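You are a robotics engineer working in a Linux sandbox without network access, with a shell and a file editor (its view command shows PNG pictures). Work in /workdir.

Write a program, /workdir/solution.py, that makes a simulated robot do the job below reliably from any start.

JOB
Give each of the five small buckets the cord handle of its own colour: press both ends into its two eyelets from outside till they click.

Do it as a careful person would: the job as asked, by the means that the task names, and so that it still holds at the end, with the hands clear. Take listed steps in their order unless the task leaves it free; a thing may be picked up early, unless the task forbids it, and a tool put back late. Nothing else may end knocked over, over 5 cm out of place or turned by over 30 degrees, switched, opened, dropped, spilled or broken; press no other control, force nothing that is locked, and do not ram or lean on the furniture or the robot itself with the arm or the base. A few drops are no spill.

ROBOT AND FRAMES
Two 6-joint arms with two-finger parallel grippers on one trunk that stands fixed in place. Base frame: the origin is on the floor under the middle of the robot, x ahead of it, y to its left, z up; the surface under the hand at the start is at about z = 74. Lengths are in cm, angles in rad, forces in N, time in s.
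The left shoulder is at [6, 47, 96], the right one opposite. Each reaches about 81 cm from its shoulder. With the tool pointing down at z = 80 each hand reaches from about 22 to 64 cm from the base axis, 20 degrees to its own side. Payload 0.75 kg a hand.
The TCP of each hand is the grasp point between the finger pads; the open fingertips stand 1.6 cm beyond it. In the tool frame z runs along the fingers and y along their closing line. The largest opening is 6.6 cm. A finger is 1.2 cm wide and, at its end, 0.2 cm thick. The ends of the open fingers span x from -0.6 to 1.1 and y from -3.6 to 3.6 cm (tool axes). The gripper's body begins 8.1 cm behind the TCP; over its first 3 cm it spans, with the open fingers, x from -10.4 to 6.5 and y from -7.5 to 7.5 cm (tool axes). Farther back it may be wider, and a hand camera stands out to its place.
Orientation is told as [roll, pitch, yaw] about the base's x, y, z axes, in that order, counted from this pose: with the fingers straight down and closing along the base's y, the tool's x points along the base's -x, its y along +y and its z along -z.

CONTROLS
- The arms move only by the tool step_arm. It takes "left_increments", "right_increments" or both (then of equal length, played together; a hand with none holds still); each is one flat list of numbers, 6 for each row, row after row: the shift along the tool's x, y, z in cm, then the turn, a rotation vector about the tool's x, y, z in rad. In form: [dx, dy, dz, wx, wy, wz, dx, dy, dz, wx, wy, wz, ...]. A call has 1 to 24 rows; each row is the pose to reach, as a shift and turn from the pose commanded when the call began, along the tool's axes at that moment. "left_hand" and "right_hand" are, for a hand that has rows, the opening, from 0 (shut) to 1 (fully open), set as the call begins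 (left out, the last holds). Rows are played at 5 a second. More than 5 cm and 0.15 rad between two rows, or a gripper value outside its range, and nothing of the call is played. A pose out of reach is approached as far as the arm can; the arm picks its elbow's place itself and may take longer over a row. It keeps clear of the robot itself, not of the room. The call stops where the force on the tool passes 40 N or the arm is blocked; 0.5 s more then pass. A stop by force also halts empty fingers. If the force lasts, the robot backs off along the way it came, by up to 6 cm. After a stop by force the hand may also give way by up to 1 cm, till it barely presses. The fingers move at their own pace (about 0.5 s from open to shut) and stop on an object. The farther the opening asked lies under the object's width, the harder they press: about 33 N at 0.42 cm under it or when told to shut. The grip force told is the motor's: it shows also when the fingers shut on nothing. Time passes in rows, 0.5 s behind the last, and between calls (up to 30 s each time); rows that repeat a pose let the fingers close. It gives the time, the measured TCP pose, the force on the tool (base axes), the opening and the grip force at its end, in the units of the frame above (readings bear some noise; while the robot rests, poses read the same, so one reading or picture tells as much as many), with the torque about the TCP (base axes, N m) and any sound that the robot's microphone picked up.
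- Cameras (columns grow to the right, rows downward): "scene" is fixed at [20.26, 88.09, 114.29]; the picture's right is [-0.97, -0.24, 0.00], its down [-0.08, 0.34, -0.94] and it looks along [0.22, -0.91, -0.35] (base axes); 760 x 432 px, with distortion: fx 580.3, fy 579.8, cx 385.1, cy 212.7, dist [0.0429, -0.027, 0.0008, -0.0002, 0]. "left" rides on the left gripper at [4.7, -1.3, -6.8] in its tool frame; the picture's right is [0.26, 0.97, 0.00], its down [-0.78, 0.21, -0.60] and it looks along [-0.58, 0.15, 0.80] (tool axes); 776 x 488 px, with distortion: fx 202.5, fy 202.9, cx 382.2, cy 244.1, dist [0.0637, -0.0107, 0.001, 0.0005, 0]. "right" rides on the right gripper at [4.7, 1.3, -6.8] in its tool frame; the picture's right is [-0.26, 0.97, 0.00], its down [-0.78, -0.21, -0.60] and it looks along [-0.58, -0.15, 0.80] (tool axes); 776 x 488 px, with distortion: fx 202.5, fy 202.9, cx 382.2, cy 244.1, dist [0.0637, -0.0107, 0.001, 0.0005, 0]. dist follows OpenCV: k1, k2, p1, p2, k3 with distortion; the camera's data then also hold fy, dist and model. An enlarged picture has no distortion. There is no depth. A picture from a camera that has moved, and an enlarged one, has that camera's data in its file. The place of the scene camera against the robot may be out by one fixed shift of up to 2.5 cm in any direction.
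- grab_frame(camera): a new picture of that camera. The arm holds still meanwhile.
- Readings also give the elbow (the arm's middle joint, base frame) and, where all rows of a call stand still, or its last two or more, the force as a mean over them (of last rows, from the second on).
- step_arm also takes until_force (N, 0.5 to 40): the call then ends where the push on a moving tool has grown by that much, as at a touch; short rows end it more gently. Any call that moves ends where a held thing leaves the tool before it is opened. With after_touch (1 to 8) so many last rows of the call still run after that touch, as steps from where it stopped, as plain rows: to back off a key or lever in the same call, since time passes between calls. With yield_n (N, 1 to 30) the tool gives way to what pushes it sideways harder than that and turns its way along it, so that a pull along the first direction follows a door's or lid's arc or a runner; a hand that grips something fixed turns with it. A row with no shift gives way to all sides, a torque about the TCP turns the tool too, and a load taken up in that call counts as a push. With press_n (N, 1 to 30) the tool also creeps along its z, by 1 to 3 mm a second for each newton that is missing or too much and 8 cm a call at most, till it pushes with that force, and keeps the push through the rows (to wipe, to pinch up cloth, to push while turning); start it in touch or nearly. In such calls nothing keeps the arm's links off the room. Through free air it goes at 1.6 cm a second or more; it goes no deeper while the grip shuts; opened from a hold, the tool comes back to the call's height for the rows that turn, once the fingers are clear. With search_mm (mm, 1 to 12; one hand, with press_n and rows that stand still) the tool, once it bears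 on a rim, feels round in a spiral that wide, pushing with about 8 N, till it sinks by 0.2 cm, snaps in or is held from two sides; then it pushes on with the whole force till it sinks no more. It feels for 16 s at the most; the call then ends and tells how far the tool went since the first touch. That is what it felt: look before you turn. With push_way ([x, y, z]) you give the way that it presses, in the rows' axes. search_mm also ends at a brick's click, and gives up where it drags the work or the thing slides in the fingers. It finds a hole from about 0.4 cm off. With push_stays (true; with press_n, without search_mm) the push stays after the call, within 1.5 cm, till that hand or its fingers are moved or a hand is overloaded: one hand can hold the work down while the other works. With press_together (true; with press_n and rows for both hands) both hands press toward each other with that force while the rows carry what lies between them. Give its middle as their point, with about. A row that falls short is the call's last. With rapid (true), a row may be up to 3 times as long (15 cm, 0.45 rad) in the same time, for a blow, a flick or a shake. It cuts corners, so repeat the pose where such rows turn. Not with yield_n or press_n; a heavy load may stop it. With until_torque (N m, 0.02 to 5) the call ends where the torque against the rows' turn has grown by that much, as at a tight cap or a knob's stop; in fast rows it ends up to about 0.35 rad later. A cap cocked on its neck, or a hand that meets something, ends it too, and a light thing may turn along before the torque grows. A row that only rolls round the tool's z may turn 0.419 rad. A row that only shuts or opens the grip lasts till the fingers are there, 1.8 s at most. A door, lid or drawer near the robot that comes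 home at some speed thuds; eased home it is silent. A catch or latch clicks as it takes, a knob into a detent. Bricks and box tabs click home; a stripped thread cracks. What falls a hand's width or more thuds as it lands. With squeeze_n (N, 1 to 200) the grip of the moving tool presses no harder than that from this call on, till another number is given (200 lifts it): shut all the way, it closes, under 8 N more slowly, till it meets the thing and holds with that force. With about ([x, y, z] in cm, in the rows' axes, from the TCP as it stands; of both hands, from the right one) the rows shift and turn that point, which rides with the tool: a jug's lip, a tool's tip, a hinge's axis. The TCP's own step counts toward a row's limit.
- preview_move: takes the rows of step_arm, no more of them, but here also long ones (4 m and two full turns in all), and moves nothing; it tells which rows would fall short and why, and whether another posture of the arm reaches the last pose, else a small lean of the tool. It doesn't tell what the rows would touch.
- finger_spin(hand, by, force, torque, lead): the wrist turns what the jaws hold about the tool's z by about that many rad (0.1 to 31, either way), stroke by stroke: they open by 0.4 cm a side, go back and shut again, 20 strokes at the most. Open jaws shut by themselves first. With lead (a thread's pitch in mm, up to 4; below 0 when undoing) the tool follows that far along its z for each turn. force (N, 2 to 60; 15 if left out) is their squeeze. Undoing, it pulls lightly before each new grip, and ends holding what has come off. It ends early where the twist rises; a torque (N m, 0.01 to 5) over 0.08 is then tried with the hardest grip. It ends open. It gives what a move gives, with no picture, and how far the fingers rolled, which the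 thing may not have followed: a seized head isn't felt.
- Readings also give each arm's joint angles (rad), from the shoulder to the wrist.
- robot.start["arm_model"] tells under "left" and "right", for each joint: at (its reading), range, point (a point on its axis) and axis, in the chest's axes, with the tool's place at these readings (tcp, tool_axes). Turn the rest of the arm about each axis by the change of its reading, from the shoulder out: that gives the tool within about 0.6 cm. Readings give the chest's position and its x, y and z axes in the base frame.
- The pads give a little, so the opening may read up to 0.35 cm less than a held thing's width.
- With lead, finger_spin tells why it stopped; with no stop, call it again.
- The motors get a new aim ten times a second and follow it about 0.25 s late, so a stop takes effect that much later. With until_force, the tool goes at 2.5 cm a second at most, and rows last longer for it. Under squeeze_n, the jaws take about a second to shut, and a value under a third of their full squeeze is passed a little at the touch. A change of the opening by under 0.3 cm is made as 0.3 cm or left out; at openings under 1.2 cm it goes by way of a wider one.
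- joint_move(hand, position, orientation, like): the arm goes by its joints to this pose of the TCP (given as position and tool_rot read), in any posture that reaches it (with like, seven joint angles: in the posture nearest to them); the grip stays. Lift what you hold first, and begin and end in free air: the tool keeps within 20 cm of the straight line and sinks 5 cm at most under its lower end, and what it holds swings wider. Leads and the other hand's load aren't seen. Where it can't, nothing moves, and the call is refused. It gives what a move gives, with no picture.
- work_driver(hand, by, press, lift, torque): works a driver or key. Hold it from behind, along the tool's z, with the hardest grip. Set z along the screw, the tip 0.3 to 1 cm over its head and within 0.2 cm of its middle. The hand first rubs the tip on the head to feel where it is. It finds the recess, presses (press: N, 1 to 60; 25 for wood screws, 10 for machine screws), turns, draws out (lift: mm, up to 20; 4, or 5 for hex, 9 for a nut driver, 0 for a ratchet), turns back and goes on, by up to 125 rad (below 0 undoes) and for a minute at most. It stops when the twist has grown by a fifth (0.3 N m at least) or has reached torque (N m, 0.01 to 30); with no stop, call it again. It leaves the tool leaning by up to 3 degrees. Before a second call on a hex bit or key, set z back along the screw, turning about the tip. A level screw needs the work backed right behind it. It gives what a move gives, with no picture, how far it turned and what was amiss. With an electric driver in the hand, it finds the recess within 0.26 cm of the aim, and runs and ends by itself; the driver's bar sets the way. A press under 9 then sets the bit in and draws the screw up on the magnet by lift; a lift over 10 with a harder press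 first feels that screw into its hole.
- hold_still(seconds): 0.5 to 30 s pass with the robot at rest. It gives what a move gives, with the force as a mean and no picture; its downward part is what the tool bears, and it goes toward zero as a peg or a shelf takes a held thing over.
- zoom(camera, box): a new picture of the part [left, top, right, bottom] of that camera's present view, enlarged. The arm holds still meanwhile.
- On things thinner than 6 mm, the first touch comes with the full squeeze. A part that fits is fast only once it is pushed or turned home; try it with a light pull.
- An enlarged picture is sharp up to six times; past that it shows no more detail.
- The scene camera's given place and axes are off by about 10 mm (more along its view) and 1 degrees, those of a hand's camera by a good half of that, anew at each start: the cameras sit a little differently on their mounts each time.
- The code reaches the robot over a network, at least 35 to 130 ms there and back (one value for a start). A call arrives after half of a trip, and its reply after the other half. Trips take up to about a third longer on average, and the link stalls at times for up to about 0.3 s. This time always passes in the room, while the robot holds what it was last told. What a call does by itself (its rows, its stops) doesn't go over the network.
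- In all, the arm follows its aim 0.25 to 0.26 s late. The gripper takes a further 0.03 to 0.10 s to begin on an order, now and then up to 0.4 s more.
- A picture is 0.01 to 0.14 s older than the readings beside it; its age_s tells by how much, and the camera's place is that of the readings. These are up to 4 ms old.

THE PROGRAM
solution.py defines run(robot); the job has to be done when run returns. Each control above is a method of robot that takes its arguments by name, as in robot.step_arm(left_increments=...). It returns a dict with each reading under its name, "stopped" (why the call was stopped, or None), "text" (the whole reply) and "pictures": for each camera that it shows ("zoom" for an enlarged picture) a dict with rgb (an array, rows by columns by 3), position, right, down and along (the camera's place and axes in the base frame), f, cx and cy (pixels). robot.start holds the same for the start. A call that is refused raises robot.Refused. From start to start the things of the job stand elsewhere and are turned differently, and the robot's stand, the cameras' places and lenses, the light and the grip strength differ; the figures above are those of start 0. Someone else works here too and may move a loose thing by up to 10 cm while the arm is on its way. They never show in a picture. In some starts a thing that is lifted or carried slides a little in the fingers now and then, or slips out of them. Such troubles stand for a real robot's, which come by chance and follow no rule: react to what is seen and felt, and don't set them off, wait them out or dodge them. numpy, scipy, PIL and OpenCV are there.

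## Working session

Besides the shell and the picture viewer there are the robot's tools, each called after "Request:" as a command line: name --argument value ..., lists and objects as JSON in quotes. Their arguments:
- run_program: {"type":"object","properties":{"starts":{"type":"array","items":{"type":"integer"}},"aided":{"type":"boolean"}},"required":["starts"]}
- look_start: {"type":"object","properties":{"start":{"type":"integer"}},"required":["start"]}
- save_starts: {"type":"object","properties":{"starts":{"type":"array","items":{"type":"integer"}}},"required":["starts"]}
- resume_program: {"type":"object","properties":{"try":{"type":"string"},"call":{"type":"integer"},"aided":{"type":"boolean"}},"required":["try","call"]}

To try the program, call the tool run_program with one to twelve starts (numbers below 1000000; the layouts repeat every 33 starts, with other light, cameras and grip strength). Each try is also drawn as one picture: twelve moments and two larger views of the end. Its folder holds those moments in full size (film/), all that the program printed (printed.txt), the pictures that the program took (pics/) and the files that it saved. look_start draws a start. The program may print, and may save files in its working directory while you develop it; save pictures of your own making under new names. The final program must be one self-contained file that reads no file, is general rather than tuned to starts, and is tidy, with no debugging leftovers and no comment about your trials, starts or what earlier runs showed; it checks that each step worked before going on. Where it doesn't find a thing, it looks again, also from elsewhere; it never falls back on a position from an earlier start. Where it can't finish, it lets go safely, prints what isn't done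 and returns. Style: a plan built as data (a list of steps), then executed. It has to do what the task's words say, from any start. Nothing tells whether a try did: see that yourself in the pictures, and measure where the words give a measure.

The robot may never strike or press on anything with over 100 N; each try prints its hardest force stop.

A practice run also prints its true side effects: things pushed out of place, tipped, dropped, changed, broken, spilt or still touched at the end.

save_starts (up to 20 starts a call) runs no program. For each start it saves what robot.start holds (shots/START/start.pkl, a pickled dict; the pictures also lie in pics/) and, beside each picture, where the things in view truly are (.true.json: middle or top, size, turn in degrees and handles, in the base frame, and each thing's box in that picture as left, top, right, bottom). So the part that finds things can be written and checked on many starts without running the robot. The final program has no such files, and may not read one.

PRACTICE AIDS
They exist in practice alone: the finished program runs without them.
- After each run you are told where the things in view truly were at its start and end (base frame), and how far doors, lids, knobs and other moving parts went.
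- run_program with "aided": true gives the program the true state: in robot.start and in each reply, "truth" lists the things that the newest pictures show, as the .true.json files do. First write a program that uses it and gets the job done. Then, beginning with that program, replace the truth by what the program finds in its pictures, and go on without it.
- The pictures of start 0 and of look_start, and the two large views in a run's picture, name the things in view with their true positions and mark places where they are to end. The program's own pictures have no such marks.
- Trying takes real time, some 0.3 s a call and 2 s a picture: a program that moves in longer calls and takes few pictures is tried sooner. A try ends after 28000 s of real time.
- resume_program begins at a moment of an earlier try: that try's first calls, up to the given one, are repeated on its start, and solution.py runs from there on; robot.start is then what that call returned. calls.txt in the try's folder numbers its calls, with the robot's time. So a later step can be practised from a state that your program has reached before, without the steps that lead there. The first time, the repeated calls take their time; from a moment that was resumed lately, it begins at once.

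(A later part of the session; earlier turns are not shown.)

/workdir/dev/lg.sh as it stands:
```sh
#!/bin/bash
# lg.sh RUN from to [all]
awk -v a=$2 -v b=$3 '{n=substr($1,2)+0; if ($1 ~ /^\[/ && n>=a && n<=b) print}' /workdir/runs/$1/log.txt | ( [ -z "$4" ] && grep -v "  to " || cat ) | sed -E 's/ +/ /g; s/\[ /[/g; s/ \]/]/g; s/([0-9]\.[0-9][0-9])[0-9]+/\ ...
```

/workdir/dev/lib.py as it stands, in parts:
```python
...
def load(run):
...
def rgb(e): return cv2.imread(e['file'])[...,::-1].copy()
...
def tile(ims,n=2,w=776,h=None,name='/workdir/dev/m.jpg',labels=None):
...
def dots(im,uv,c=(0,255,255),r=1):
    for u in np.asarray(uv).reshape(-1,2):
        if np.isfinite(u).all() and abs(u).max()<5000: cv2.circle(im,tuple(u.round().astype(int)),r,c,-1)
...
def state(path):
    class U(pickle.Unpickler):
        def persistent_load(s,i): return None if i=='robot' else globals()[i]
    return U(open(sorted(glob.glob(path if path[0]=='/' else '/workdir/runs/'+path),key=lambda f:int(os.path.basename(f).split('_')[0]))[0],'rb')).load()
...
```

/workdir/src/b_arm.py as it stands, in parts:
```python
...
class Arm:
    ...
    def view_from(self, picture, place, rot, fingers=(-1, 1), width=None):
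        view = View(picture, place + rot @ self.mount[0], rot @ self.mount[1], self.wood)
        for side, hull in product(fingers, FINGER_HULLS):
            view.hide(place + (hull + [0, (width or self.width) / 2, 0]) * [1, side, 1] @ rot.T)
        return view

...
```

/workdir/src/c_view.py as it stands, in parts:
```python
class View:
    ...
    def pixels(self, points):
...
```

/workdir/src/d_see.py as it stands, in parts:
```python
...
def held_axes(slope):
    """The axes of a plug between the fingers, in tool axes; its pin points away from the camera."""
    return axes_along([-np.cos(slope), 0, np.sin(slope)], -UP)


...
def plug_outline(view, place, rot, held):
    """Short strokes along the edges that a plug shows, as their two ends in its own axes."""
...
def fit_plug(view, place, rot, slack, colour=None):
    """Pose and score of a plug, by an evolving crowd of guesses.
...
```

```bash
cd /workdir/dev && grep -E "held|ENTER" ../runs/046_start234/log.txt | sed -E 's/ +/ /g; s/\[ /[/g; s/ \]/]/g; s/([0-9]\.[0-9][0-9])[0-9]+/\1/g; s/[()]//g' | cut -c1-110 | awk '{n=substr($1,2)+0; if (n>560 && n<1070) print}'; cat pic.py | head -20
```

```text
[588] held right [-1.15 0.00 0.97] [-0.96 -0.00 0.27] 0.67 fault 0.42
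[590] held left [-1.00 -0.01 1.45] [-1. 0. -0.02] 0.61 fault 1.23
[591] held right [-1.2 -0.00 1.03] [-0.96 -0.00 0.26] 0.6 fault 0.4
[638] held left [-1.27 -0.01 1.00] [-0.92 0.09 -0.37] 0.67 fault 3.23
[678] held left [-1.08 0.01 1.17] [-0.96 0.00 0.26] 0.54 fault 0.37
[680] held left [-1.12 -0.00 1.17] [-0.97 -0.00 0.24] 0.65 fault 0.24
[681] held right [-1.24 -0.00 1.02] [-0.97 0.00 0.21] 0.61 fault 0.29
[692] held left [-1.10 0.00 1.14] [-0.98 0.00 0.18] 0.55 fault 0.07
[693] held right [-1.21 -0.00 0.99] [-0.97 -0.00 0.22] 0.63 fault 0.29
[702] ENTER 1 [1.4] [[0.28, -0.06, 0.00], [0.19, -0.02, 0.03]] [[-0.38, -0.06, -0.04], [0.02, 0.12, -0.18]]
[716] held left [-1.09 -0.00 1.13] [-0.98 0.00 0.18] 0.52 fault 0.1
[717] held right [-1.22 -0.00 0.97] [-0.98 -0.00 0.16] 0.67 fault 0.24
[726] ENTER 1 [0.86] [[0.23, 0.00, 0.04], [0.15, -0.01, 0.05]] [[-0.16, 0.03, -0.16], [0.11, 0.09, -0.21]]
[740] held left [-1.08 -0.01 1.12] [-0.98 -0.00 0.18] 0.55 fault 0.11
[741] held right [-1.21 -0.00 0.94] [-0.98 -0.00 0.16] 0.69 fault 0.27
[751] ENTER 1 [0.56] [[0.22, -0.00, 0.02], [0.18, -0.04, -0.00]] [[-0.18, 0.07, -0.20], [0.06, 0.23, -0.02]]
[765] held left [-1.10 0.00 1.14] [-0.98 0.00 0.16] 0.46 fault 0.17
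[766] held right [-1.24 0.00 0.94] [-0.99 -0.00 0.09] 0.64 fault 0.58
[775] ENTER 1 [0.1] [[0.24, -0.02, -0.02], [0.21, -0.05 , -0.04]] [[-0.20, -0.13, -0.04], [0.05, 0.21, -0.06]]
[826] held left [-0.89 -0.01 1.26] [-0.97 -0.01 0.21] 0.58 fault 0.55
[842] held right [-0.96 -0.00 1.13] [-0.97 -0.00 0.20] 0.64 fault 0.39
[885] held left [-1.27 -0.06 0.82] [-0.92 0.06 -0.36] 0.65 fault 3.2
[910] held left [-1.09 0.00 1.16] [-0.97 -0.00 0.22] 0.57 fault 0.14
[912] held left [-1.08 0.00 1.14] [-0.97 -0.01 0.22] 0.66 fault 0.14
[913] held right [-1.01 0. 1.19] [-0.97 0.00 0.20] 0.67 fault 0.28
[924] held left [-1.10 0.01 1.13] [-0.97 -0.00 0.20] 0.57 fault 0.09
[925] held right [-0.98 -0.01 1.13] [-0.98 -0.01 0.2] 0.67 fault 0.36
[938] ENTER 1 [0.41] [[0.26, 0.03, 0.03], [0.18, 0.00, 0.07]] [[-0.13, -0.17, -0.04], [0.09, 0.09 , -0.32]]
[952] held left [-1.08 0.01 1.14] [-0.97 0.00 0.22] 0.58 fault 0.13
[953] held right [-0.98 -0.00 1.13] [-0.98 -0.00 0.19] 0.65 fault 0.35
[962] ENTER 1 [0.94] [[0.26, -0.01, 0.03], [0.19, 0.04, 0.04]] [[-0.22, -0.27, 0.00], [0.06 , 0.08, -0.25]]
[976] held left [-1.06 0.01 1.12] [-0.97 0.00 0.22] 0.63 fault 0.15
[977] held right [-0.95 0.00 1.10] [-0.98 -0.00 0.20] 0.58 fault 0.41
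[987] ENTER 1 [0.3] [[0.24, 0.01, -0.02], [0.25, 0.04, -0.02]] [[-0.01, -0.38, -0.06], [0.03 , 0.24, -0.12]]
[999] held left [-1.10 0.01 1.14] [-0.97 0.00 0.20] 0.63 fault 0.08
[1000] held right [-0.95 0.00 1.09] [-0.98 -0.00 0.2] 0.6 fault 0.43
[1013] ENTER 1 [0.42, 0.61] [[0.22, 0.04, -0.06], [0.16, 0.01, 0.09]] [[-0.17, -0.33, -0.05], [-0.00, 0.29, -0
[1027] held left [-1.04 0.00 1.08] [-0.97 0.00 0.22] 0.63 fault 0.19
[1028] held right [-0.94 0.00 1.08] [-0.97 -0.00 0.20] 0.61 fault 0.45
[1039] ENTER 1 [0.77] [[0.33, 0.04, 0.03], [0.24, 0.02, 0.02]] [[-0.24, -0.07, -0.07], [-0.13, 0.21, -0.02]]
[1051] held left [-1.04 0.00 1.09] [-0.97 0.00 0.22] 0.58 fault 0.18
[1052] held right [-0.94 0.00 1.10] [-0.97 -0. 0.20] 0.68 fault 0.43
[1061] ENTER 1 [0.06] [[0.26, 0.00, -0.02], [0.34, 0.02, -0.00]] [[-0.16 , 0.11, -0.15], [0.01, 0.15, -0.05]]
from lib import *
# pic.py cols width run:ids ...
n=int(sys.argv[1]); w=int(sys.argv[2]); Q=[];L=[]
for s in sys.argv[3:]:
    run,ids=s.split(':'); run=sorted(glob.glob('/workdir/runs/'+run))[0]; P=load(run)['pics']
    for t in ids.split(','):
        a,b=(t.split('-')+[t])[:2]
        for e in P:
            if int(a)<=e['i']<=int(b): Q.append(rgb(e)); L.append(f"{run.split('start')[-1]}:{e['i']} {e['args']['camera'][0]}")
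tile(Q,n,w,labels=L)
```

```bash
cd /workdir/dev && OMP_NUM_THREADS=1 python3 pic.py 3 520 046_start234:636,638,678,883,885,910; dev/lg.sh 2>/dev/null; ./lg.sh 046_start234 866 886 1
```

```text
[866] rim [-0.05 -0.64 0.41] [0.00 0.01 1.] 0.96 1.0
[866] sight orange [32.44 -0.64 84.96] [0.00 0.01 1.] eye 0.95 1.45
[866] ready? [32.44 -0.64 84.55] 1.44 0.0 6.0
[866] STATE orange_take_both_ends cpu 223 t 1260.5
[867] to left [30.5 10.1 98.] err [-0.05 0.09 -0.1] F [1.4 -0.6 -2.8] w 6.59
[869] to left [35.8 -4.2 99.] err [0.54 0.3 -0.05] F [0.7 -0.4 1.6] w 6.59
[869] to right [35. -17. 128.] err [-0.03 -0.01 0.21] F [-1.4 -3.4 -4.6] w 1.13
[874] swing 0.00
[878] swing 0.0
[879] plug 0.79 1 [35.38 -13.70 97.93] [0.11 0.04 -0.99] in hand [1.31 0.20 9.74] [-0.98 -0.12 0.14]
[880] to left [35.5 -9.4 100.5] err [0.23 0.03 -0.1] F [-3.3 3.2 -0.5] w 3.4
[881] plug 0.85 1 [35.43 -13.36 98.02] [0.12 0.03 -0.99] in hand [-1.19 0.22 4.50] [-0.97 -0.00 0.21]
[882] to left [35.3 -12.4 99.7] err [0.15 -0.01 -0.29] F [-4.1 3.5 0.6] w 3.4
[883] plug 0.81 1 [35.35 -13.26 97.97] [0.11 0.02 -0.99] in hand [-1.10 0.21 1.18] [-0.97 0.00 0.21]
[884] shut 1.13 26.3
[885] held left [-1.27 -0.06 0.82] [-0.92 0.06 -0.36] 0.65 fault 3.2
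[886] TROUBLE orange take_both_ends Trouble'the fingers did not get the plug properly'
[886] STATE orange_recover cpu 226 t 1289.4
```

View /workdir/dev/m.jpg

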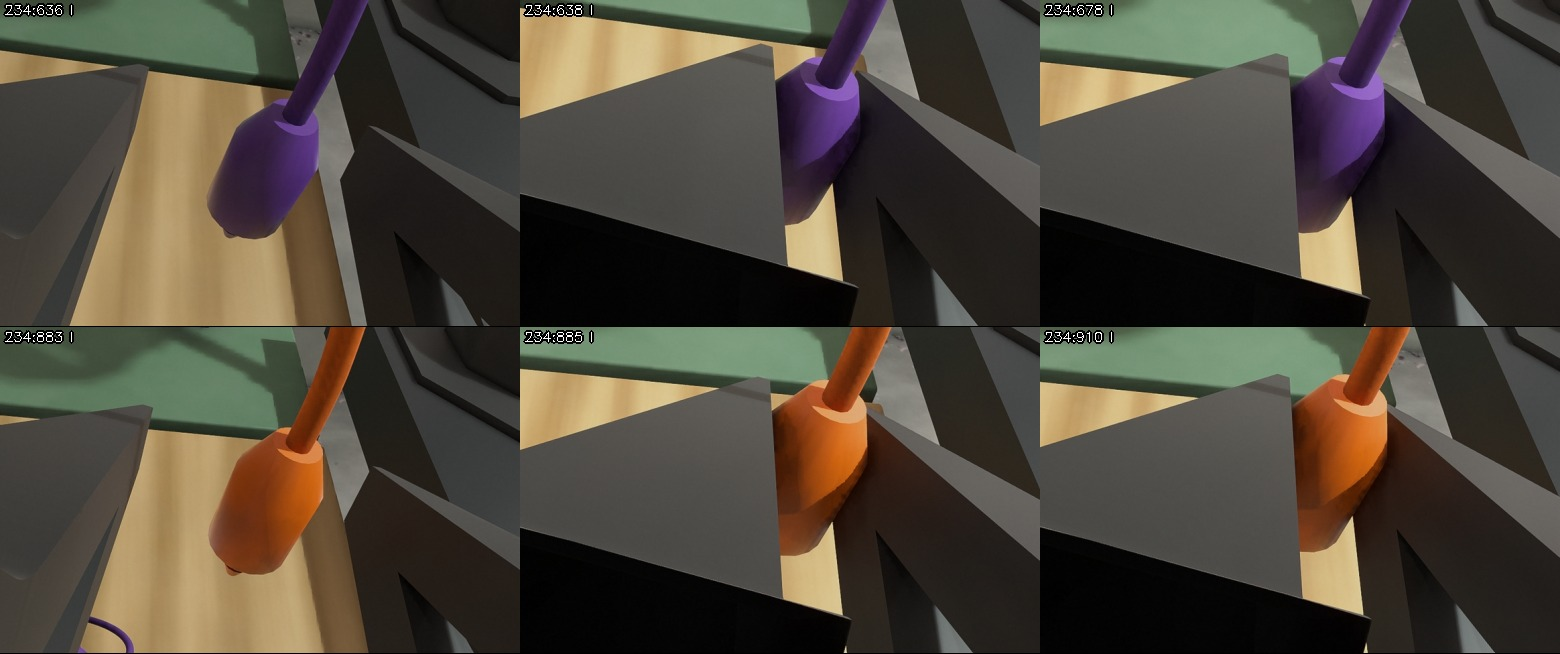

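```bash
cd /workdir && cat src/c_view.py; sed -n 1,215p src/d_see.py
```

```text
class View:
    """A picture and the camera that took it."""

    def __init__(self, picture, place, axes, wood=None):
        self.image = np.asarray(picture["rgb"])
        self.place, self.axes, self.wood = place, axes, wood
        self.focal = np.array([picture["f"], picture.get("fy", picture["f"])], float)
        self.middle = np.array([picture["cx"], picture["cy"]], float) - 0.5
        self.dist = np.array(picture.get("dist", np.zeros(5)), float)
        self.size = np.array(self.image.shape[1::-1])
        self.hidden = np.zeros(self.image.shape[:2], np.float32)

    @property
    def rgb(self):
        return self.image.astype(np.float32)

    @property
    def smooth(self):
        return blur(self.image, 0.7)

    @cached_property
    def white(self):
        return np.sqrt(np.minimum.reduce(cv2.split(self.smooth)))

    def match(self, colour):
        return likeness(self.smooth, self.wood, colour)

    def pixels(self, points):
        local = (np.asarray(points, float) - self.place) @ self.axes
        flat = local[..., :2] / np.maximum(local[..., 2:], 1e-3)
        if self.dist.any():
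            k1, k2, p1, p2, _ = self.dist
            x, y = flat[..., 0], flat[..., 1]
            r2 = np.minimum(x * x + y * y, 5.0)
            gain = 1 + k1 * r2 + k2 * r2 * r2 + 2 * (p1 * np.clip(y, -3, 3) + p2 * np.clip(x, -3, 3))
            flat = np.stack([x * gain + p2 * r2, y * gain + p1 * r2], -1)
        return flat * self.focal + self.middle

    def hide(self, corners):
        """Marks the pixels behind a convex body."""
        parts = np.linspace(0, 1, 9)[:, None, None, None]
        points = (corners * parts + corners[:, None] * (1 - parts)).reshape(-1, 3)
        points = points[unit(points - self.place) @ self.axes[:, 2] > 0.15]
        if len(points):
            cv2.fillConvexPoly(self.hidden, cv2.convexHull(self.pixels(points).round().astype(np.int32)), 1)

    def shows(self, pixels, border=2):
        within = (pixels > border) & (pixels < self.size - 1 - border)
        return within[..., 0] & within[..., 1]

    def clear(self, pixels):
        return self.shows(pixels) & (sample(self.hidden, pixels) < 0.01)


def sample(image, pixels):
    """Interpolated values of an image at an array of pixel places."""
    flat = np.clip(pixels, -1e4, 1e4).reshape(-1, 2).astype(np.float32)
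    padded = np.resize(flat, (-(-len(flat) // 1024), 1024, 2))
    values = cv2.remap(image, padded, None, cv2.INTER_LINEAR, borderMode=cv2.BORDER_REPLICATE)
    return values.reshape((-1,) + image.shape[2:])[:len(flat)].reshape(pixels.shape[:-1] + image.shape[2:])


def blur(image, sigma):
    return cv2.GaussianBlur(image.astype(np.float32), (0, 0), sigma)


def across(tangents):
    return unit(np.stack([tangents[..., 1], -tangents[..., 0]], -1))


def nearest_edges(image, pixels, normals, reach, rise=0.0):
    """Where the image falls off most steeply along each outward normal, and how steeply; a rise counts with the given weight."""
    steps = np.arange(-reach - 1.0, reach + 1.01, 0.5)
    values = sample(image, pixels[:, None] + normals[:, None] * steps[:, None])
    fall = values[:, :-4] - values[:, 4:]
    fall, steps = np.maximum(fall, -rise * fall), steps[2:-2]
    best = (fall * (1 - 0.4 * (steps / reach) ** 2)).argmax(1)
    strength = fall[np.arange(len(best)), best]
    peak = np.maximum(fall - 0.6 * strength[:, None], 1e-9) * (np.abs(steps - steps[best, None]) < 2.1)
    return pixels + normals * ((peak @ steps) / peak.sum(1))[:, None], strength


TABLE_Z = 74.0
RIM_HEIGHT, RIM_RADIUS, RIM_ROLL = 10.55, 6.06, 0.17
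RIM_Z, FOOT_RADIUS = TABLE_Z + RIM_HEIGHT, 4.5
EYE_OUT, EYE_DROP, EYE_RADIUS, HOLE_RADIUS = 5.98, 1.32, 0.735, 0.28
PLUG_RADIUS, PIN_LENGTH = 0.63, 0.7
PLUG_BODY = [(0.0, 0.577), (-0.06, 0.627), (-1.4, 0.627), (-2.0, 0.34)]
PLUG_BARB = [(0.7, 0.098), (0.43, 0.225)]
PLUG_CORD = [(-2.0, 0.2), (-2.9, 0.2)]
GRASP, SLOPE = np.array([-1.1, 0.0, 1.25]), 0.2  # a held plug's front face in tool axes, and how far its pin dips
# Colours are tints, counted from that of the table.
TINTS = {"green": (-0.7, 0.35), "yellow": (0.0, 0.8), "orange": (0.5, 0.4), "purple": (0.17, -0.95), "black": (-0.15, -0.33)}
GREY = np.array(TINTS["black"])
WALL_TINTS = [(-0.36, 0.38), (0.03, 0.5), (0.55, 0.22), (0.19, -0.68), (0.0, -0.15)]
FINGER_EDGE = np.array([[1.03, 1.32, -1.0], [0.505, 0.16, 1.6], [0.505, -0.005, 1.6], [-0.5, -0.005, 1.6], [-1.41, 0.247, -1.0]])
FINGER_HULLS = (np.array([[0.54, -0.02, 1.64], [-0.54, -0.02, 1.64], [0.54, 0.25, 1.64], [1.7, 2.6, -3.0], [1.9, 4.0, -3.2],
                          [2.1, 5.2, -4.4], [1.76, 0.66, -4.6], [-3.3, 0.75, -6.3], [-3.3, 5.2, -6.3]]),
                np.array([[2.28, 0.64, -4.55], [2.72, 0.89, -6.5], [2.28, 5.2, -4.5], [2.72, 7.5, -6.5],
                          [-3.3, 0.75, -6.3], [-3.3, 1.1, -10.0], [-3.3, 7.5, -10.0]]))


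def finger_outline(view, width):
    """Pixels and outward normals along the edges of both open fingers; the view is in tool axes."""
    points, tangents = [], []
    for side in (-1, 1):
        corners = (FINGER_EDGE + [0, width / 2, 0]) * [1, side, 1]
        for a, b, count in zip(corners, corners[1:], (12, 1, 5, 12)):
            points.append(a + np.outer((np.arange(count) + 0.5) / count, b - a))
            tangents.append(np.tile(side * unit(a - b), (count, 1)))
    points, tangents = np.vstack(points), np.vstack(tangents)
    pixels = view.pixels(points)
    return points, pixels, across(view.pixels(points + 0.01 * tangents) - pixels)


def fit_mount(pictures, place, axes, width):
    """The camera's true seat on the hand, from the fingers in some pictures of one field of view."""
    view = View(pictures[0], place, axes)
    images = [blur(picture["rgb"], 0.6) for picture in pictures]
    dark = -np.sqrt(np.mean([2 * image.max(2) - image.min(2) for image in images], 0) + 10)
    scale = view.focal[0] / 200
    points, _, normals = finger_outline(view, width)
    soft = blur(dark, scale)

    def contrast(some_shifts):
        at = view.pixels(points - some_shifts[:, None])
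        return np.minimum(sample(soft, at - 2 * scale * normals) - sample(soft, at + 2 * scale * normals), 3).mean(1)

    def outline(x):
        view.place, view.axes = place + x[:3], turn(x[3:]) @ axes
        return finger_outline(view, width)[1:]

    shifts = np.mgrid[-1.8:1.8:0.12, -1.8:1.8:0.12, -1.8:1.8:0.12].reshape(3, -1).T
    guess = np.r_[shifts[np.hstack([contrast(part) for part in np.array_split(shifts, 60)]).argmax()], 0, 0, 0]
    for reach in (5 * scale, 3 * scale, 2):
        pixels, normals = outline(guess)
        edges = nearest_edges(dark, pixels, normals, reach)[0] + 0.4 * normals
        fit = least_squares(lambda x: np.r_[3 * ((outline(x)[0] - edges) * normals).sum(1), x[:3], 200 * x[3:]], guess, loss="soft_l1")
        guess = fit.x
    return place + guess[:3], turn(guess[3:]) @ axes


def tint(rgb):
    """Colour without brightness: log ratios of red to green and of green to blue."""
    logs = np.log(np.asarray(rgb, np.float32) + 12)
    return logs[..., :2] - logs[..., 1:]


def plan_grid(low, high, step, level):
    x, y = np.meshgrid(np.arange(low[0], high[0], step), np.arange(low[1], high[1], step), indexing="ij")
    return np.stack([x, y, np.full_like(x, level)], -1)


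def circle(centre, radius, count=48):
    angles = np.arange(count) * 2 * np.pi / count
    outward = np.stack([np.cos(angles), np.sin(angles), 0 * angles], -1)
    return centre + radius * outward, outward


def find_rims(view, low=(20, -65), high=(75, 65)):
    """Middles of the white bucket mouths in a view from above, best first."""
    step = 0.2
    grid = plan_grid(np.array(low) - 7, np.array(high) + 7, step, RIM_Z)
    pixels = view.pixels(grid)
    seen = view.clear(pixels) & (unit(view.place - grid)[..., 2] > 0.3)
    white = blur(sample(view.white, pixels), 1.0)
    grey = np.linalg.norm(tint(sample(view.rgb, pixels)) - view.wood - GREY, axis=-1) < 0.19
    slope = np.array(np.gradient(white)) * (ndimage.binary_erosion(seen, iterations=2) & ndimage.binary_dilation(grey, iterations=3))
    steep = 0.9 * np.hypot(*slope)
    radii = RIM_RADIUS * np.array([0.88, 0.94, 1.0, 1.06, 1.12])
    votes = np.zeros((len(radii),) + white.shape, np.float32)
    for outward in circle(0, 1, 36)[1][:, :2].astype(np.float32):
        fall = -outward[0] * slope[0] - outward[1] * slope[1]
        edge = cv2.dilate(np.minimum(4 * fall, 1) * (fall > steep), np.ones((3, 3)))
        for layer, radius in zip(votes, radii):
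            layer += np.roll(edge, tuple(np.round(-outward * radius / step).astype(int)), (0, 1)) / 36
    inside = cv2.blur((grey & seen).astype(np.float32), (35, 35))
    best = blur(votes.max(0), 0.7) * (inside > 0.55)
    found = []
    while best.max() > 0.5:
        cell = np.unravel_index(best.argmax(), best.shape)
        found.append((grid[cell], radii[votes[:, cell[0], cell[1]].argmax()]))
        best[np.linalg.norm(grid - grid[cell], axis=-1) < 9] = 0
    return found


def rim_outline(view, centre, rot, count=48):
    """Pixels and outward normals along the outside of a bucket's rolled rim."""
    ring, outward = circle(0, RIM_RADIUS - RIM_ROLL, count)
    points, tangents = centre + ring @ rot.T, np.cross(UP, outward) @ rot.T
    sideways = unit(np.cross(tangents, view.place - points))
    pixels = view.pixels(points + RIM_ROLL * sideways)
    return pixels, across(pixels - view.pixels(points + RIM_ROLL * sideways + 0.01 * tangents))


def fit_rim(view, centre, radius=RIM_RADIUS):
    """Middle and upward axis of a bucket's rim, and the share of its outline that was found."""
    start = view.place + (centre - view.place) * RIM_RADIUS / radius
    guess = np.zeros(5)
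    scale = view.focal[0] / np.linalg.norm(start - view.place)

    def outline(x):
        return rim_outline(view, start + x[:3], turn([x[3], x[4], 0]))

    for reach in (0.7 * scale, 0.4 * scale, 0.25 * scale):
        pixels, normals = outline(guess)
        edges, strength = nearest_edges(view.white, pixels, normals, max(2, round(reach)), rise=0.4)
        edges -= 0.3 * normals
        good = view.clear(edges + 2 * normals) & view.clear(edges - 2 * normals) & (strength > 0.6)
        fit = least_squares(lambda x: np.r_[2 * ((outline(x)[0] - edges) * normals).sum(1)[good], x[:3] * 0.5, x[3:] * 10],
                            guess, loss="cauchy" if reach < 0.5 * scale else "soft_l1", ftol=1e-4)
        guess = fit.x
    return start + guess[:3], turn([guess[3], guess[4], 0])[:, 2], np.sum(np.abs(fit.fun[:-5]) < 2) / len(edges)


def locate_rim(view, place, within):
    """Middle and upward axis of the rim of a bucket that stands within some distance of a place, or None."""
    starts = [(guess, RIM_RADIUS) for guess in [place, *circle(place, 0.9, 6)[0]]] + find_rims(view, place[:2] - 2, place[:2] + 2)
    centre, axis, share = max((fit_rim(view, *start) for start in starts), key=lambda fit: fit[2] - 0.1 * abs(fit[0][2] - RIM_Z))
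    shown = view.clear(view.pixels(circle(centre, RIM_RADIUS)[0])).mean()
    note("rim", centre - place, axis, round(share, 2), shown)
    return (centre, axis) if share > 0.5 * shown and np.linalg.norm(centre - place) < within else None


def likeness(rgb, wood, colour):
    """How much each pixel looks like a cord of this colour, from 0 to 1."""
    (u, v), (a, b) = np.moveaxis(tint(rgb) - np.float32(wood), -1, 0), TINTS[colour]
    along = (a * u + b * v) / (a * a + b * b)
    cosine = along * np.sqrt((a * a + b * b) / (u * u + v * v + 1e-9))
    score = np.clip((along - 0.25) / 0.4, 0, 1) * np.clip((cosine - 0.82) / 0.1, 0, 1)
    if colour == "black":
        score *= np.clip((125 - rgb[..., 1]) / 30, 0, 1) * np.clip((1.9 - along) / 0.4, 0, 1) * np.clip(-u / 0.05, 0, 1)
    elif colour == "purple":
        score *= np.clip((along - 0.42) / 0.15, 0, 1)
    return score


def wall_colours(view, centre):
    """The share of a bucket's wall that is seen in each of the colours; the grey inside of another bucket does not count."""
    outward = np.tile(circle(0, 1)[1], (5, 1))
    drop = np.repeat(np.arange(2.0, 7.0), 48)[:, None]
    points = centre + outward * (RIM_RADIUS - 0.2 - 0.13 * drop) - drop * UP
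    pixels = view.pixels(points)
    seen = view.clear(pixels) & ((unit(view.place - points) * (outward - 0.13 * UP)).sum(1) > 0.15)
    nearest = cdist(tint(sample(view.smooth, pixels)) - view.wood, WALL_TINTS + [GREY]).argmin(1)
    return np.bincount(nearest[seen], minlength=6)[:5] / len(points)


def lathe(profile, count=32):
    """Points on a round solid about the x axis; the profile lists (x, radius)."""
    angles = np.arange(count) * 2 * np.pi / count
    return np.vstack([np.stack([np.full(count, x), r * np.cos(angles), r * np.sin(angles)], 1) for x, r in profile])


def silhouette(view, place, rot, solid, count):
    """Evenly spread points of a convex solid that lie on its outline, and their outward normals in the picture."""
    pixels = view.pixels(place + solid @ rot.T)
    hull = cv2.convexHull(pixels.astype(np.float32), returnPoints=False)[:, 0]
    hull = np.r_[hull, hull[0]]
    length = np.r_[0, np.cumsum(np.linalg.norm(np.diff(pixels[hull], axis=0), axis=1) + 1e-6)]
    marks = (np.arange(count) + 0.5) / count * length[-1]
    k = np.searchsorted(length, marks) - 1
    part = ((marks - length[k]) / (length[k + 1] - length[k]))[:, None]
    return solid[hull[k]] * (1 - part) + solid[hull[k + 1]] * part, across(pixels[hull[k + 1]] - pixels[hull[k]])


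def axes_along(direction, up=UP):
    x = unit(direction)
    y = unit(np.cross(up, x))
    return np.stack([x, y, np.cross(x, y)], 1)


def held_axes(slope):
    """The axes of a plug between the fingers, in tool axes; its pin points away from the camera."""
    return axes_along([-np.cos(slope), 0, np.sin(slope)], -UP)


def fit_solid(view, place, rot, edges_of, reaches, slack):
    """Moves a round solid till its outline lies on the picture's edges.

    edges_of(place, rot, reach) gives model points, normals, edge pixels and which of them count. slack is the
    expected error along the solid's x, y, z and about its y and z. Returns place, axes and the number of edges that fit.
    """
    guess, fitting = np.zeros(5), 0

    def pose(x):
        return place + rot @ x[:3], rot @ turn([0, x[3], x[4]])

    for reach in reaches:
        points, normals, edges, good = edges_of(*pose(guess), reach)

        def misfit(x):
            p, r = pose(x)
            errors = ((view.pixels(p + points @ r.T) - edges) * normals).sum(1)[good] / max(0.8, reach / 5)
            return np.r_[np.sign(errors) * np.sqrt(np.log1p(errors ** 2)), x / slack]
```

```bash
cd /workdir && sed -n 215,290p src/d_see.py; cd dev; ls t*.py | tr '\n' ' '; grep -l measure_plug t*.py; echo; grep -h " held " ../runs/04[2-6]*/log.txt | sed -E 's/[][]/ /g' | awk '{y=$8<0?-$8:$8; b=int($10*20)/20; n[b]++; if (y>0.03) m[b]++; if ($12>1.2) f[b]++} END{for (k in n) print k,n[k],m[k]+0,f[k]+0}' | sort -n
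```

```text
        fit = least_squares(misfit, guess, x_scale=slack, max_nfev=25)
        guess, fitting = fit.x, int(np.sum(np.abs(fit.fun[:-5]) < 1.3))
    return *pose(guess), fitting


def plug_score(view, match, places, rot):
    """How well a plug fits at each of these places of its front face; match is the likeness picture."""
    middle = places.mean(0)
    rim = silhouette(view, middle, rot, lathe(PLUG_BODY), 20)[0]
    centre = np.array([-0.9, 0, 0])
    body = np.vstack([centre + (rim - centre) * 0.75, centre + (rim[::2] - centre) * 0.35])
    beside = np.linalg.norm(rim[:, 1:], axis=1) > 0.45
    around = (rim + unit(rim - centre) * 0.3)[beside]
    cord = np.array([[-2.3, 0, 0], [-2.6, 0, 0], [-2.9, 0, -0.1]])
    ahead = np.array([[1.4, 0, 0], [1.7, 0, 0], [2.0, 0, -0.1]])

    def mean(points, unseen):
        pixels = view.pixels(places[:, None] + points @ rot.T)
        return np.where(view.clear(pixels), sample(match, pixels), unseen).mean(1)

    return mean(body, 0.4) - mean(around, 0.3) + 0.15 * (mean(cord, 0.5) - mean(ahead, 0.3) - 1)


def find_plugs(view, match, grid, pixels, seen):
    """Cord ends of one colour as (score, front face, axes), best first; a fine grid on the table is given with its pixels."""
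    step = grid[1, 0, 0] - grid[0, 0, 0]
    mask = ndimage.binary_closing((sample(match, pixels) > 0.45) & seen, iterations=2)
    depth = cv2.distanceTransform(mask.astype(np.uint8), cv2.DIST_L2, 5) * np.float32(step)
    depth *= cv2.dilate(depth, np.ones((21, 21))) < 1.3
    depth = blur(depth, 2)
    offsets = np.mgrid[-0.6:0.61:0.15, -0.3:0.31:0.15, 0:1].reshape(3, -1).T + [0.8, 0, 0]
    found = []
    while depth.max() > 0.33 and len(found) < 12:
        spot = grid[np.unravel_index(depth.argmax(), depth.shape)]
        depth[np.ix_(np.abs(grid[:, 0, 0] - spot[0]) < 1.3, np.abs(grid[0, :, 1] - spot[1]) < 1.3)] = 0
        options = []
        for yaw in np.arange(24) * np.pi / 12:
            rot = turn([0, 0, yaw])
            scores = plug_score(view, match, spot + offsets @ rot.T, rot)
            options.append((float(scores.max()), spot + rot @ offsets[scores.argmax()], rot))
        found.append(max(options, key=lambda option: option[0]))
    return sorted((f for f in found if f[0] > 0.45), key=lambda f: -f[0])


def eyelet_score(view, places, rots):
    """How much the picture looks like a white washer with a dark hole at each pose (x points out of the bucket)."""
    def ring(radius, count):
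        pixels = view.pixels(places[:, None] + np.einsum("...ij,kj->...ki", rots, lathe([(0, radius)], count)))
        return sample(view.white, pixels), view.clear(pixels)

    hole, hole_seen = ring(0.12, 16)
    (inner, _), (outer, seen) = ring(0.42, 16), ring(0.57, 16)
    wall, wall_seen = ring(0.88, 16)
    face = np.minimum(inner, outer)
    over_hole = np.clip((face - hole) / (0.35 * face + 0.5), -1, 1) * (seen & hole_seen)
    over_wall = np.clip((face - wall) / (0.3 * face + 0.5), -1, 1) * (seen & wall_seen)
    return (0.55 * over_hole.mean(1) + 0.45 * over_wall.mean(1)) / (0.5 + 0.5 * (seen & wall_seen).mean(1))


def find_eyelet(view, centre, axis):
    """The best place for an eyelet on the side of a bucket that faces the camera: score, place, axes."""
    outward = circle(0, 1, 360)[1]
    outward = unit(outward - np.outer(outward @ axis, axis))
    places = centre + EYE_OUT * outward - EYE_DROP * axis
    shown = (unit(view.place - places) * outward).sum(1) > 0.2
    if not shown.any():
        return 0.0, None, None
    rots = np.stack([outward, np.cross(axis, outward), np.tile(axis, (360, 1))], 2)[shown]
    lifts = np.arange(-0.6, 0.61, 0.1)
    places, rots = (places[shown] + lifts[:, None, None] * axis).reshape(-1, 3), np.tile(rots, (len(lifts), 1, 1))
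    scores = eyelet_score(view, places, rots)
    return float(scores.max()), places[scores.argmax()], rots[scores.argmax()]


def fit_eyelet(view, place, rot, search=2.0, slack=(0.6, 0.6, 0.6, 0.1, 0.2)):
t1.py t10.py t11.py t12.py t13.py t14.py t15.py t16.py t17.py t18.py t19.py t2.py t20.py t21.py t22.py t23.py t24.py t25.py t3.py t30.py t31.py t32.py t33.py t34.py t35.py t36.py t37.py t38.py t4.py t40.py t41.py t42.py t43.py t44.py t45.py t46.py t47.py t48.py t49.py t5.py t50.py t51.py t52.py t53.py t54.py t55.py t56.py t57.py t6.py t60.py t61.py t7.py t8.py t9.py tile.py t22.py

0 1 1 1
0.35 3 0 0
0.4 10 0 0
0.45 29 3 2
0.5 80 1 2
0.55 277 3 5
0.6 509 1 4
0.65 572 6 10
0.7 201 1 3
0.75 15 0 0
0.8 1 0 0
```

```bash
cd /workdir && sed -n '/^def fit_plug/,/^$/p' src/d_see.py; sed -n '/^def fit_plug/,$p' src/d_see.py | sed -n 10,60p;  cd dev; for f in ../runs/04[1-6]*/log.txt; do r=$(basename $(dirname $f)); grep " held " $f | sed -E 's/[][]/ /g' | awk -v r=$r '{y=$8<0?-$8:$8; if ($12>1.2 || y>0.03) printf "%s:%s %s %.2f %.2f %.2f | %.2f %.2f | %s %s\n", r,$1,$3,$4,$5,$6,$8,$9,$10,$12}'; done
```

```text
def fit_plug(view, place, rot, slack, colour=None):
    """Pose and score of a plug, by an evolving crowd of guesses.

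    core = lathe([(-0.3, 0.35), (-0.8, 0.35), (-1.4, 0.35)], 4)

    def score(guesses, field, strokes):
        axes = (rot @ Rotation.from_rotvec(guesses[:, 2:] * [0, 1, 1]).as_matrix()).transpose(0, 2, 1)
        starts, ends, inside = (view.pixels(place + guesses[:, None, :3] @ rot.T + points @ axes) for points in (*strokes, core))
        (x, y), edges = np.moveaxis(unit(ends - starts), -1, 0), sample(field, starts)
        fit = (edges[..., 0] * (x * x - y * y) + edges[..., 1] * 2 * x * y).mean(1)
        if colour:
            fit += 0.8 * np.minimum(sample(match, inside).mean(1) - 0.5, 0)
        return fit - 0.012 * ((guesses / slack) ** 2).sum(1)

    crowd = np.vstack([np.zeros(5), random.normal(size=(int(4000 + 6000 * slack[0] * slack[1]), 5)) * slack * 1.3])
    for sigma, count in ((4.0, 300), (2.2, 200), (1.3, 60)):
        field = edge_field(view, sigma) * (1 - view.hidden[..., None])
        strokes = plug_outline(view, place + rot @ crowd[0, :3], rot @ turn([0, *crowd[0, 3:]]), held=not colour)
        scores = score(crowd, field, strokes)
        crowd, scores = crowd[np.argsort(-scores)[:count]], -np.sort(-scores)[:count]
        for _ in range(20):
            steps = (random.permutation(crowd) - random.permutation(crowd)) * random.random((count, 1)) ** 2
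            trials = crowd + steps + random.normal(size=crowd.shape) * 0.002 * sigma
            results = score(trials, field, strokes)
            crowd, scores = np.where((results > scores)[:, None], trials, crowd), np.maximum(results, scores)
        crowd = crowd[np.argsort(-scores)]
    return place + rot @ crowd[0, :3], rot @ turn([0, *crowd[0, 3:]]), float(scores.max())
041_start144:309 left -1.19 0.00 1.74 | 0.01 0.21 | 0.62 1.32
041_start144:344 left -1.21 0.00 1.72 | 0.01 0.20 | 0.69 1.3
041_start144:691 right -1.21 -0.02 0.76 | -0.01 -0.11 | 0.51 1.74
041_start144:696 right -1.20 -0.01 0.76 | 0.02 -0.11 | 0.65 1.73
041_start153:447 left -1.22 0.03 1.72 | -0.00 0.17 | 0.55 1.35
041_start153:484 left -1.22 0.03 1.71 | 0.01 0.17 | 0.66 1.36
041_start162:185 right -0.49 -0.01 1.29 | -0.02 0.23 | 0.51 1.51
041_start162:706 right -1.24 0.04 1.46 | 0.03 0.20 | 0.62 0.65
041_start164:188 right -1.10 -0.04 1.71 | -0.03 0.21 | 0.75 1.25
042_start167:259 right -1.25 -0.04 1.20 | -0.04 -0.02 | 0.56 1.23
042_start167:297 right -1.26 -0.02 1.18 | -0.02 -0.03 | 0.67 1.3
042_start168:570 right -0.97 -0.02 1.09 | 0.01 -0.03 | 0.64 1.29
042_start168:575 right -1.01 -0.01 1.12 | 0.01 -0.06 | 0.73 1.44
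042_start169:782 left -1.11 0.01 1.81 | -0.00 0.22 | 0.68 1.48
044_start210:305 left -1.16 0.02 1.88 | 0.01 0.21 | 0.7 1.67
044_start210:340 left -1.18 0.04 1.88 | 0.02 0.18 | 0.69 1.74
044_start210:343 orange 0.00 0.00 0.00 | 0.00 0.00 | stopped row
044_start210:406 right -1.45 -0.01 1.06 | -0.01 -0.05 | 0.59 1.37
044_start210:411 right -1.46 -0.02 1.08 | -0.01 -0.04 | 0.6 1.35
044_start210:459 right -1.27 0.03 1.00 | -0.12 -0.37 | 0.59 3.23
044_start212:327 right -1.28 0.02 0.96 | 0.02 -0.13 | 0.57 1.85
044_start212:330 right -1.27 0.01 0.95 | 0.01 -0.12 | 0.68 1.79
044_start213:344 right -1.21 -0.02 1.64 | -0.03 0.24 | 0.49 1.0
044_start214:499 left -1.12 0.05 0.85 | 0.04 0.27 | 0.66 0.52
044_start214:509 left -1.12 0.06 0.82 | 0.05 0.26 | 0.54 0.55
044_start214:531 left -1.07 0.04 0.75 | 0.05 0.26 | 0.55 0.63
044_start216:314 right -1.01 -0.02 1.08 | -0.01 -0.06 | 0.59 1.42
044_start219:46 left -1.15 -0.03 1.32 | -0.03 0.09 | 0.48 0.6
044_start219:444 left -1.20 0.01 1.70 | -0.03 0.10 | 0.53 1.51
044_start219:483 left -1.19 0.03 1.68 | 0.01 0.09 | 0.65 1.48
046_start224:51 right -1.16 0.03 1.26 | 0.03 0.18 | 0.48 0.19
046_start226:513 left -1.03 -0.02 1.73 | -0.02 0.16 | 0.62 1.43
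046_start226:551 left -1.02 -0.01 1.71 | 0.01 0.15 | 0.69 1.38
046_start227:520 right -1.13 -0.01 1.07 | -0.01 -0.02 | 0.49 1.23
046_start227:525 right -1.13 0.01 1.04 | 0.00 -0.03 | 0.71 1.26
046_start230:159 right -1.10 -0.00 1.79 | 0.01 0.21 | 0.54 1.45
046_start230:198 right -1.13 -0.04 1.81 | -0.01 0.20 | 0.68 1.53
046_start231:462 right -1.16 -0.04 0.95 | -0.04 0.26 | 0.7 0.38
046_start234:110 right -1.19 -0.04 0.96 | -0.03 0.27 | 0.62 0.39
046_start234:120 right -1.16 -0.05 0.93 | -0.04 0.27 | 0.65 0.43
046_start234:148 right -1.14 -0.04 0.90 | -0.04 0.27 | 0.69 0.46
046_start234:172 right -1.12 -0.04 0.89 | -0.03 0.28 | 0.69 0.49
046_start234:228 right -0.96 -0.01 0.50 | -0.01 -0.07 | 0.48 1.48
046_start234:233 right -0.96 -0.00 0.50 | 0.00 -0.07 | 0.67 1.5
046_start234:590 left -1.00 -0.01 1.45 | 0.00 -0.02 | 0.61 1.23
046_start234:638 left -1.28 -0.01 1.01 | 0.10 -0.37 | 0.67 3.23
046_start234:885 left -1.28 -0.06 0.83 | 0.07 -0.37 | 0.65 3.2
```

```bash
cd /workdir/dev && cat > t62.py <<'E'
from lib import *
cases=['046_start234:638','046_start234:885','044_start210:459','046_start234:678','041_start144:691','042_start168:570','044_start212:327','044_start216:314','046_start234:228','044_start210:406']
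Q=[];Lb=[]
for c in cases:
    run,i=c.split(':');i=int(i);d=load(run);sc=state(run+'/*.state');rig=sc.rig
    e=[e for e in d['pics'] if e['i']==i][0]; rig.reading=e['read']; arm=getattr(rig,e['args']['camera'])
    view=arm.view_from(dict(e['pic'],rgb=rgb(e)),np.zeros(3),np.eye(3),[-arm.sign])
    print(c)
    im=rgb(e); im[view.hidden>0]//=2
    for tight in (0.04,0.015):
        out=[]
        for slope in (-0.5,-0.25,0.0,0.2,0.45):
            axes=held_axes(slope)
            p,r,s=fit_plug(view,np.array([0,0,1.1])+1.1*axes[:,0],axes,(0.3,0.04,0.25,0.12,tight))
            out.append('%.2f(%.2f,%.2f|%.2f,%.2f)'%(s,p[0],p[2],r[1,0],r[2,0]))
            if tight==0.04 and slope in(-0.5,0.2):
                a,b=plug_outline(view,p,r,held=True); dots(im,view.pixels(p+a@r.T),(255,0,0) if slope<0 else (0,255,0),2)
        print('  ',tight,*out)
    Q.append(im);Lb.append(c)
tile(Q[:6],3,560,labels=Lb)
E
OMP_NUM_THREADS=1 python3 t62.py; sed -n '/^def plug_outline/,/^def fit_plug/p' ../src/d_see.py
```

```text
046_start234:638
   0.04 0.55(-1.07,0.87|0.05,-0.60) 0.73(-1.28,1.01|0.10,-0.37) 0.64(-1.34,1.13|0.09,-0.35) 0.56(-1.20,1.20|0.01,0.29) 0.50(-1.24,1.31|0.01,0.30)
   0.015 0.52(-1.15,1.08|0.02,-0.60) 0.59(-1.33,1.55|0.03,-0.37) 0.55(-1.29,1.46|0.03,-0.34) 0.55(-1.24,1.26|0.00,0.28) 0.50(-1.23,1.29|0.00,0.30)
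046_start234:885
   0.04 0.69(-1.29,0.87|0.08,-0.38) 0.71(-1.28,0.83|0.07,-0.37) 0.49(-1.10,1.11|-0.01,0.25) 0.57(-1.04,1.03|-0.00,0.26) 0.47(-1.06,1.23|-0.01,0.30)
   0.015 0.42(-1.40,1.17|0.02,-0.40) 0.60(-1.41,1.18|0.03,-0.38) 0.52(-1.04,1.02|-0.00,0.25) 0.56(-1.07,1.09|0.00,0.26) 0.48(-1.07,1.07|0.00,0.25)
044_start210:459
   0.04 0.57(-1.20,0.82|-0.10,-0.40) 0.65(-1.27,1.00|-0.12,-0.37) 0.61(-1.20,0.91|-0.02,0.05) 0.59(-1.16,0.86|-0.02,0.06) 0.32(-1.16,1.32|0.01,0.28)
   0.015 0.46(-1.29,1.03|-0.02,-0.39) 0.52(-1.29,1.06|-0.02,-0.37) 0.63(-1.15,0.82|-0.01,0.06) 0.59(-1.23,1.09|-0.00,0.09) 0.36(-1.28,1.33|0.01,0.14)
046_start234:678
   0.04 0.45(-1.30,0.33|0.04,-0.38) 0.46(-1.50,0.80|0.05,-0.37) 0.52(-1.05,1.10|-0.00,0.27) 0.56(-1.07,1.10|0.00,0.26) 0.49(-1.09,1.29|-0.01,0.30)
   0.015 0.42(-1.35,0.48|-0.01,-0.38) 0.46(-1.42,0.62|0.01,-0.37) 0.52(-1.08,1.11|-0.00,0.25) 0.56(-1.08,1.12|0.00,0.26) 0.49(-1.09,1.14|0.00,0.25)
041_start144:691
   0.04 0.32(-1.10,0.63|0.01,-0.15) 0.57(-1.21,0.76|-0.01,-0.11) 0.55(-1.18,0.74|0.00,-0.10) 0.44(-1.19,0.75|-0.00,-0.10) 0.27(-0.94,1.26|-0.03,0.37)
   0.015 0.40(-1.22,0.77|0.00,-0.13) 0.57(-1.18,0.73|-0.00,-0.11) 0.57(-1.19,0.75|0.00,-0.10) 0.46(-1.19,0.75|0.01,-0.10) 0.20(-0.83,1.79|0.00,0.56)
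042_start168:570
   0.04 0.27(-0.95,1.07|-0.01,-0.00) 0.57(-0.95,1.06|-0.01,-0.03) 0.63(-0.98,1.09|-0.01,-0.04) 0.58(-0.99,1.11|0.01,-0.03) 0.32(-0.95,1.35|0.03,0.40)
   0.015 0.25(-1.05,0.60|0.00,-0.41) 0.58(-0.97,1.08|0.01,-0.04) 0.64(-0.98,1.09|0.01,-0.03) 0.57(-0.99,1.11|0.00,-0.04) 0.28(-0.92,1.32|-0.00,0.40)
044_start212:327
   0.04 0.38(-1.39,0.87|0.03,-0.41) 0.63(-1.29,0.97|0.01,-0.13) 0.63(-1.29,0.96|0.02,-0.13) 0.45(-1.23,0.89|0.01,-0.10) 0.33(-1.21,1.12|0.00,0.29)
   0.015 0.35(-1.38,0.85|0.02,-0.42) 0.62(-1.30,0.98|0.02,-0.14) 0.62(-1.29,0.97|0.02,-0.14) 0.50(-1.32,1.01|0.02,-0.14) 0.34(-1.15,1.08|0.00,0.32)
044_start216:314
   0.04 0.39(-1.02,0.49|-0.02,-0.42) 0.63(-1.00,1.08|-0.01,-0.04) 0.65(-1.02,1.08|-0.01,-0.06) 0.50(-0.94,1.01|0.00,-0.01) 0.49(-0.96,1.32|0.04,0.39)
   0.015 0.38(-1.02,0.47|0.01,-0.42) 0.63(-1.04,1.15|-0.01,-0.05) 0.66(-1.00,1.06|-0.01,-0.06) 0.47(-0.92,0.93|-0.01,-0.04) 0.48(-0.89,1.24|0.01,0.40)
046_start234:228
   0.04 0.40(-1.01,0.57|-0.01,-0.09) 0.53(-0.99,0.53|-0.01,-0.08) 0.54(-0.96,0.50|-0.01,-0.07) 0.33(-0.97,0.76|0.03,0.35) 0.23(-0.85,1.57|0.05,0.59)
   0.015 0.42(-0.97,0.51|-0.01,-0.08) 0.53(-0.98,0.50|-0.00,-0.08) 0.54(-0.96,0.50|-0.01,-0.06) 0.35(-1.00,0.58|-0.01,-0.06) 0.24(-0.74,1.38|0.01,0.60)
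044_start210:406
   0.04 0.39(-1.46,0.48|0.01,-0.38) 0.47(-1.42,1.01|0.00,-0.04) 0.65(-1.45,1.06|-0.01,-0.05) 0.59(-1.44,1.06|-0.01,-0.04) 0.36(-1.18,1.26|-0.04,0.34)
   0.015 0.42(-1.40,0.43|0.01,-0.48) 0.46(-1.40,0.99|-0.00,-0.03) 0.66(-1.43,1.02|-0.01,-0.04) 0.57(-1.44,1.05|-0.01,-0.04) 0.31(-1.18,1.64|-0.01,0.44)
def plug_outline(view, place, rot, held):
    """Short strokes along the edges that a plug shows, as their two ends in its own axes."""
    solids = (PLUG_BODY, 44), (PLUG_BARB, 14), (PLUG_BODY[-1:], 18) if held else (PLUG_CORD, 14)
    parts = [silhouette(view, place, rot, lathe(profile), count) for profile, count in solids]
    points, normals = (np.vstack(each) for each in zip(*parts))
    pixels = view.pixels(place + points @ rot.T)
    shown = (((pixels[:, None] - pixels[:44]) * normals[:44]).sum(2).max(1) > 2) | (np.arange(len(points)) < 44)
    if held:
        shown = (shown | (points[:, 0] < -1.9)) & ((np.abs(points[:, 1]) < 0.5) | ((place + points @ rot.T)[:, 0] > 0.5))
        shown &= sample(view.hidden, pixels) < 0.5
    else:
        shown &= points[:, 0] > PLUG_CORD[1][0] + 0.01
    strokes = 0.02 * across(normals) @ view.axes[:, :2].T @ rot
    return np.stack([points, points + strokes])[:, shown]


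def fit_plug(view, place, rot, slack, colour=None):
```

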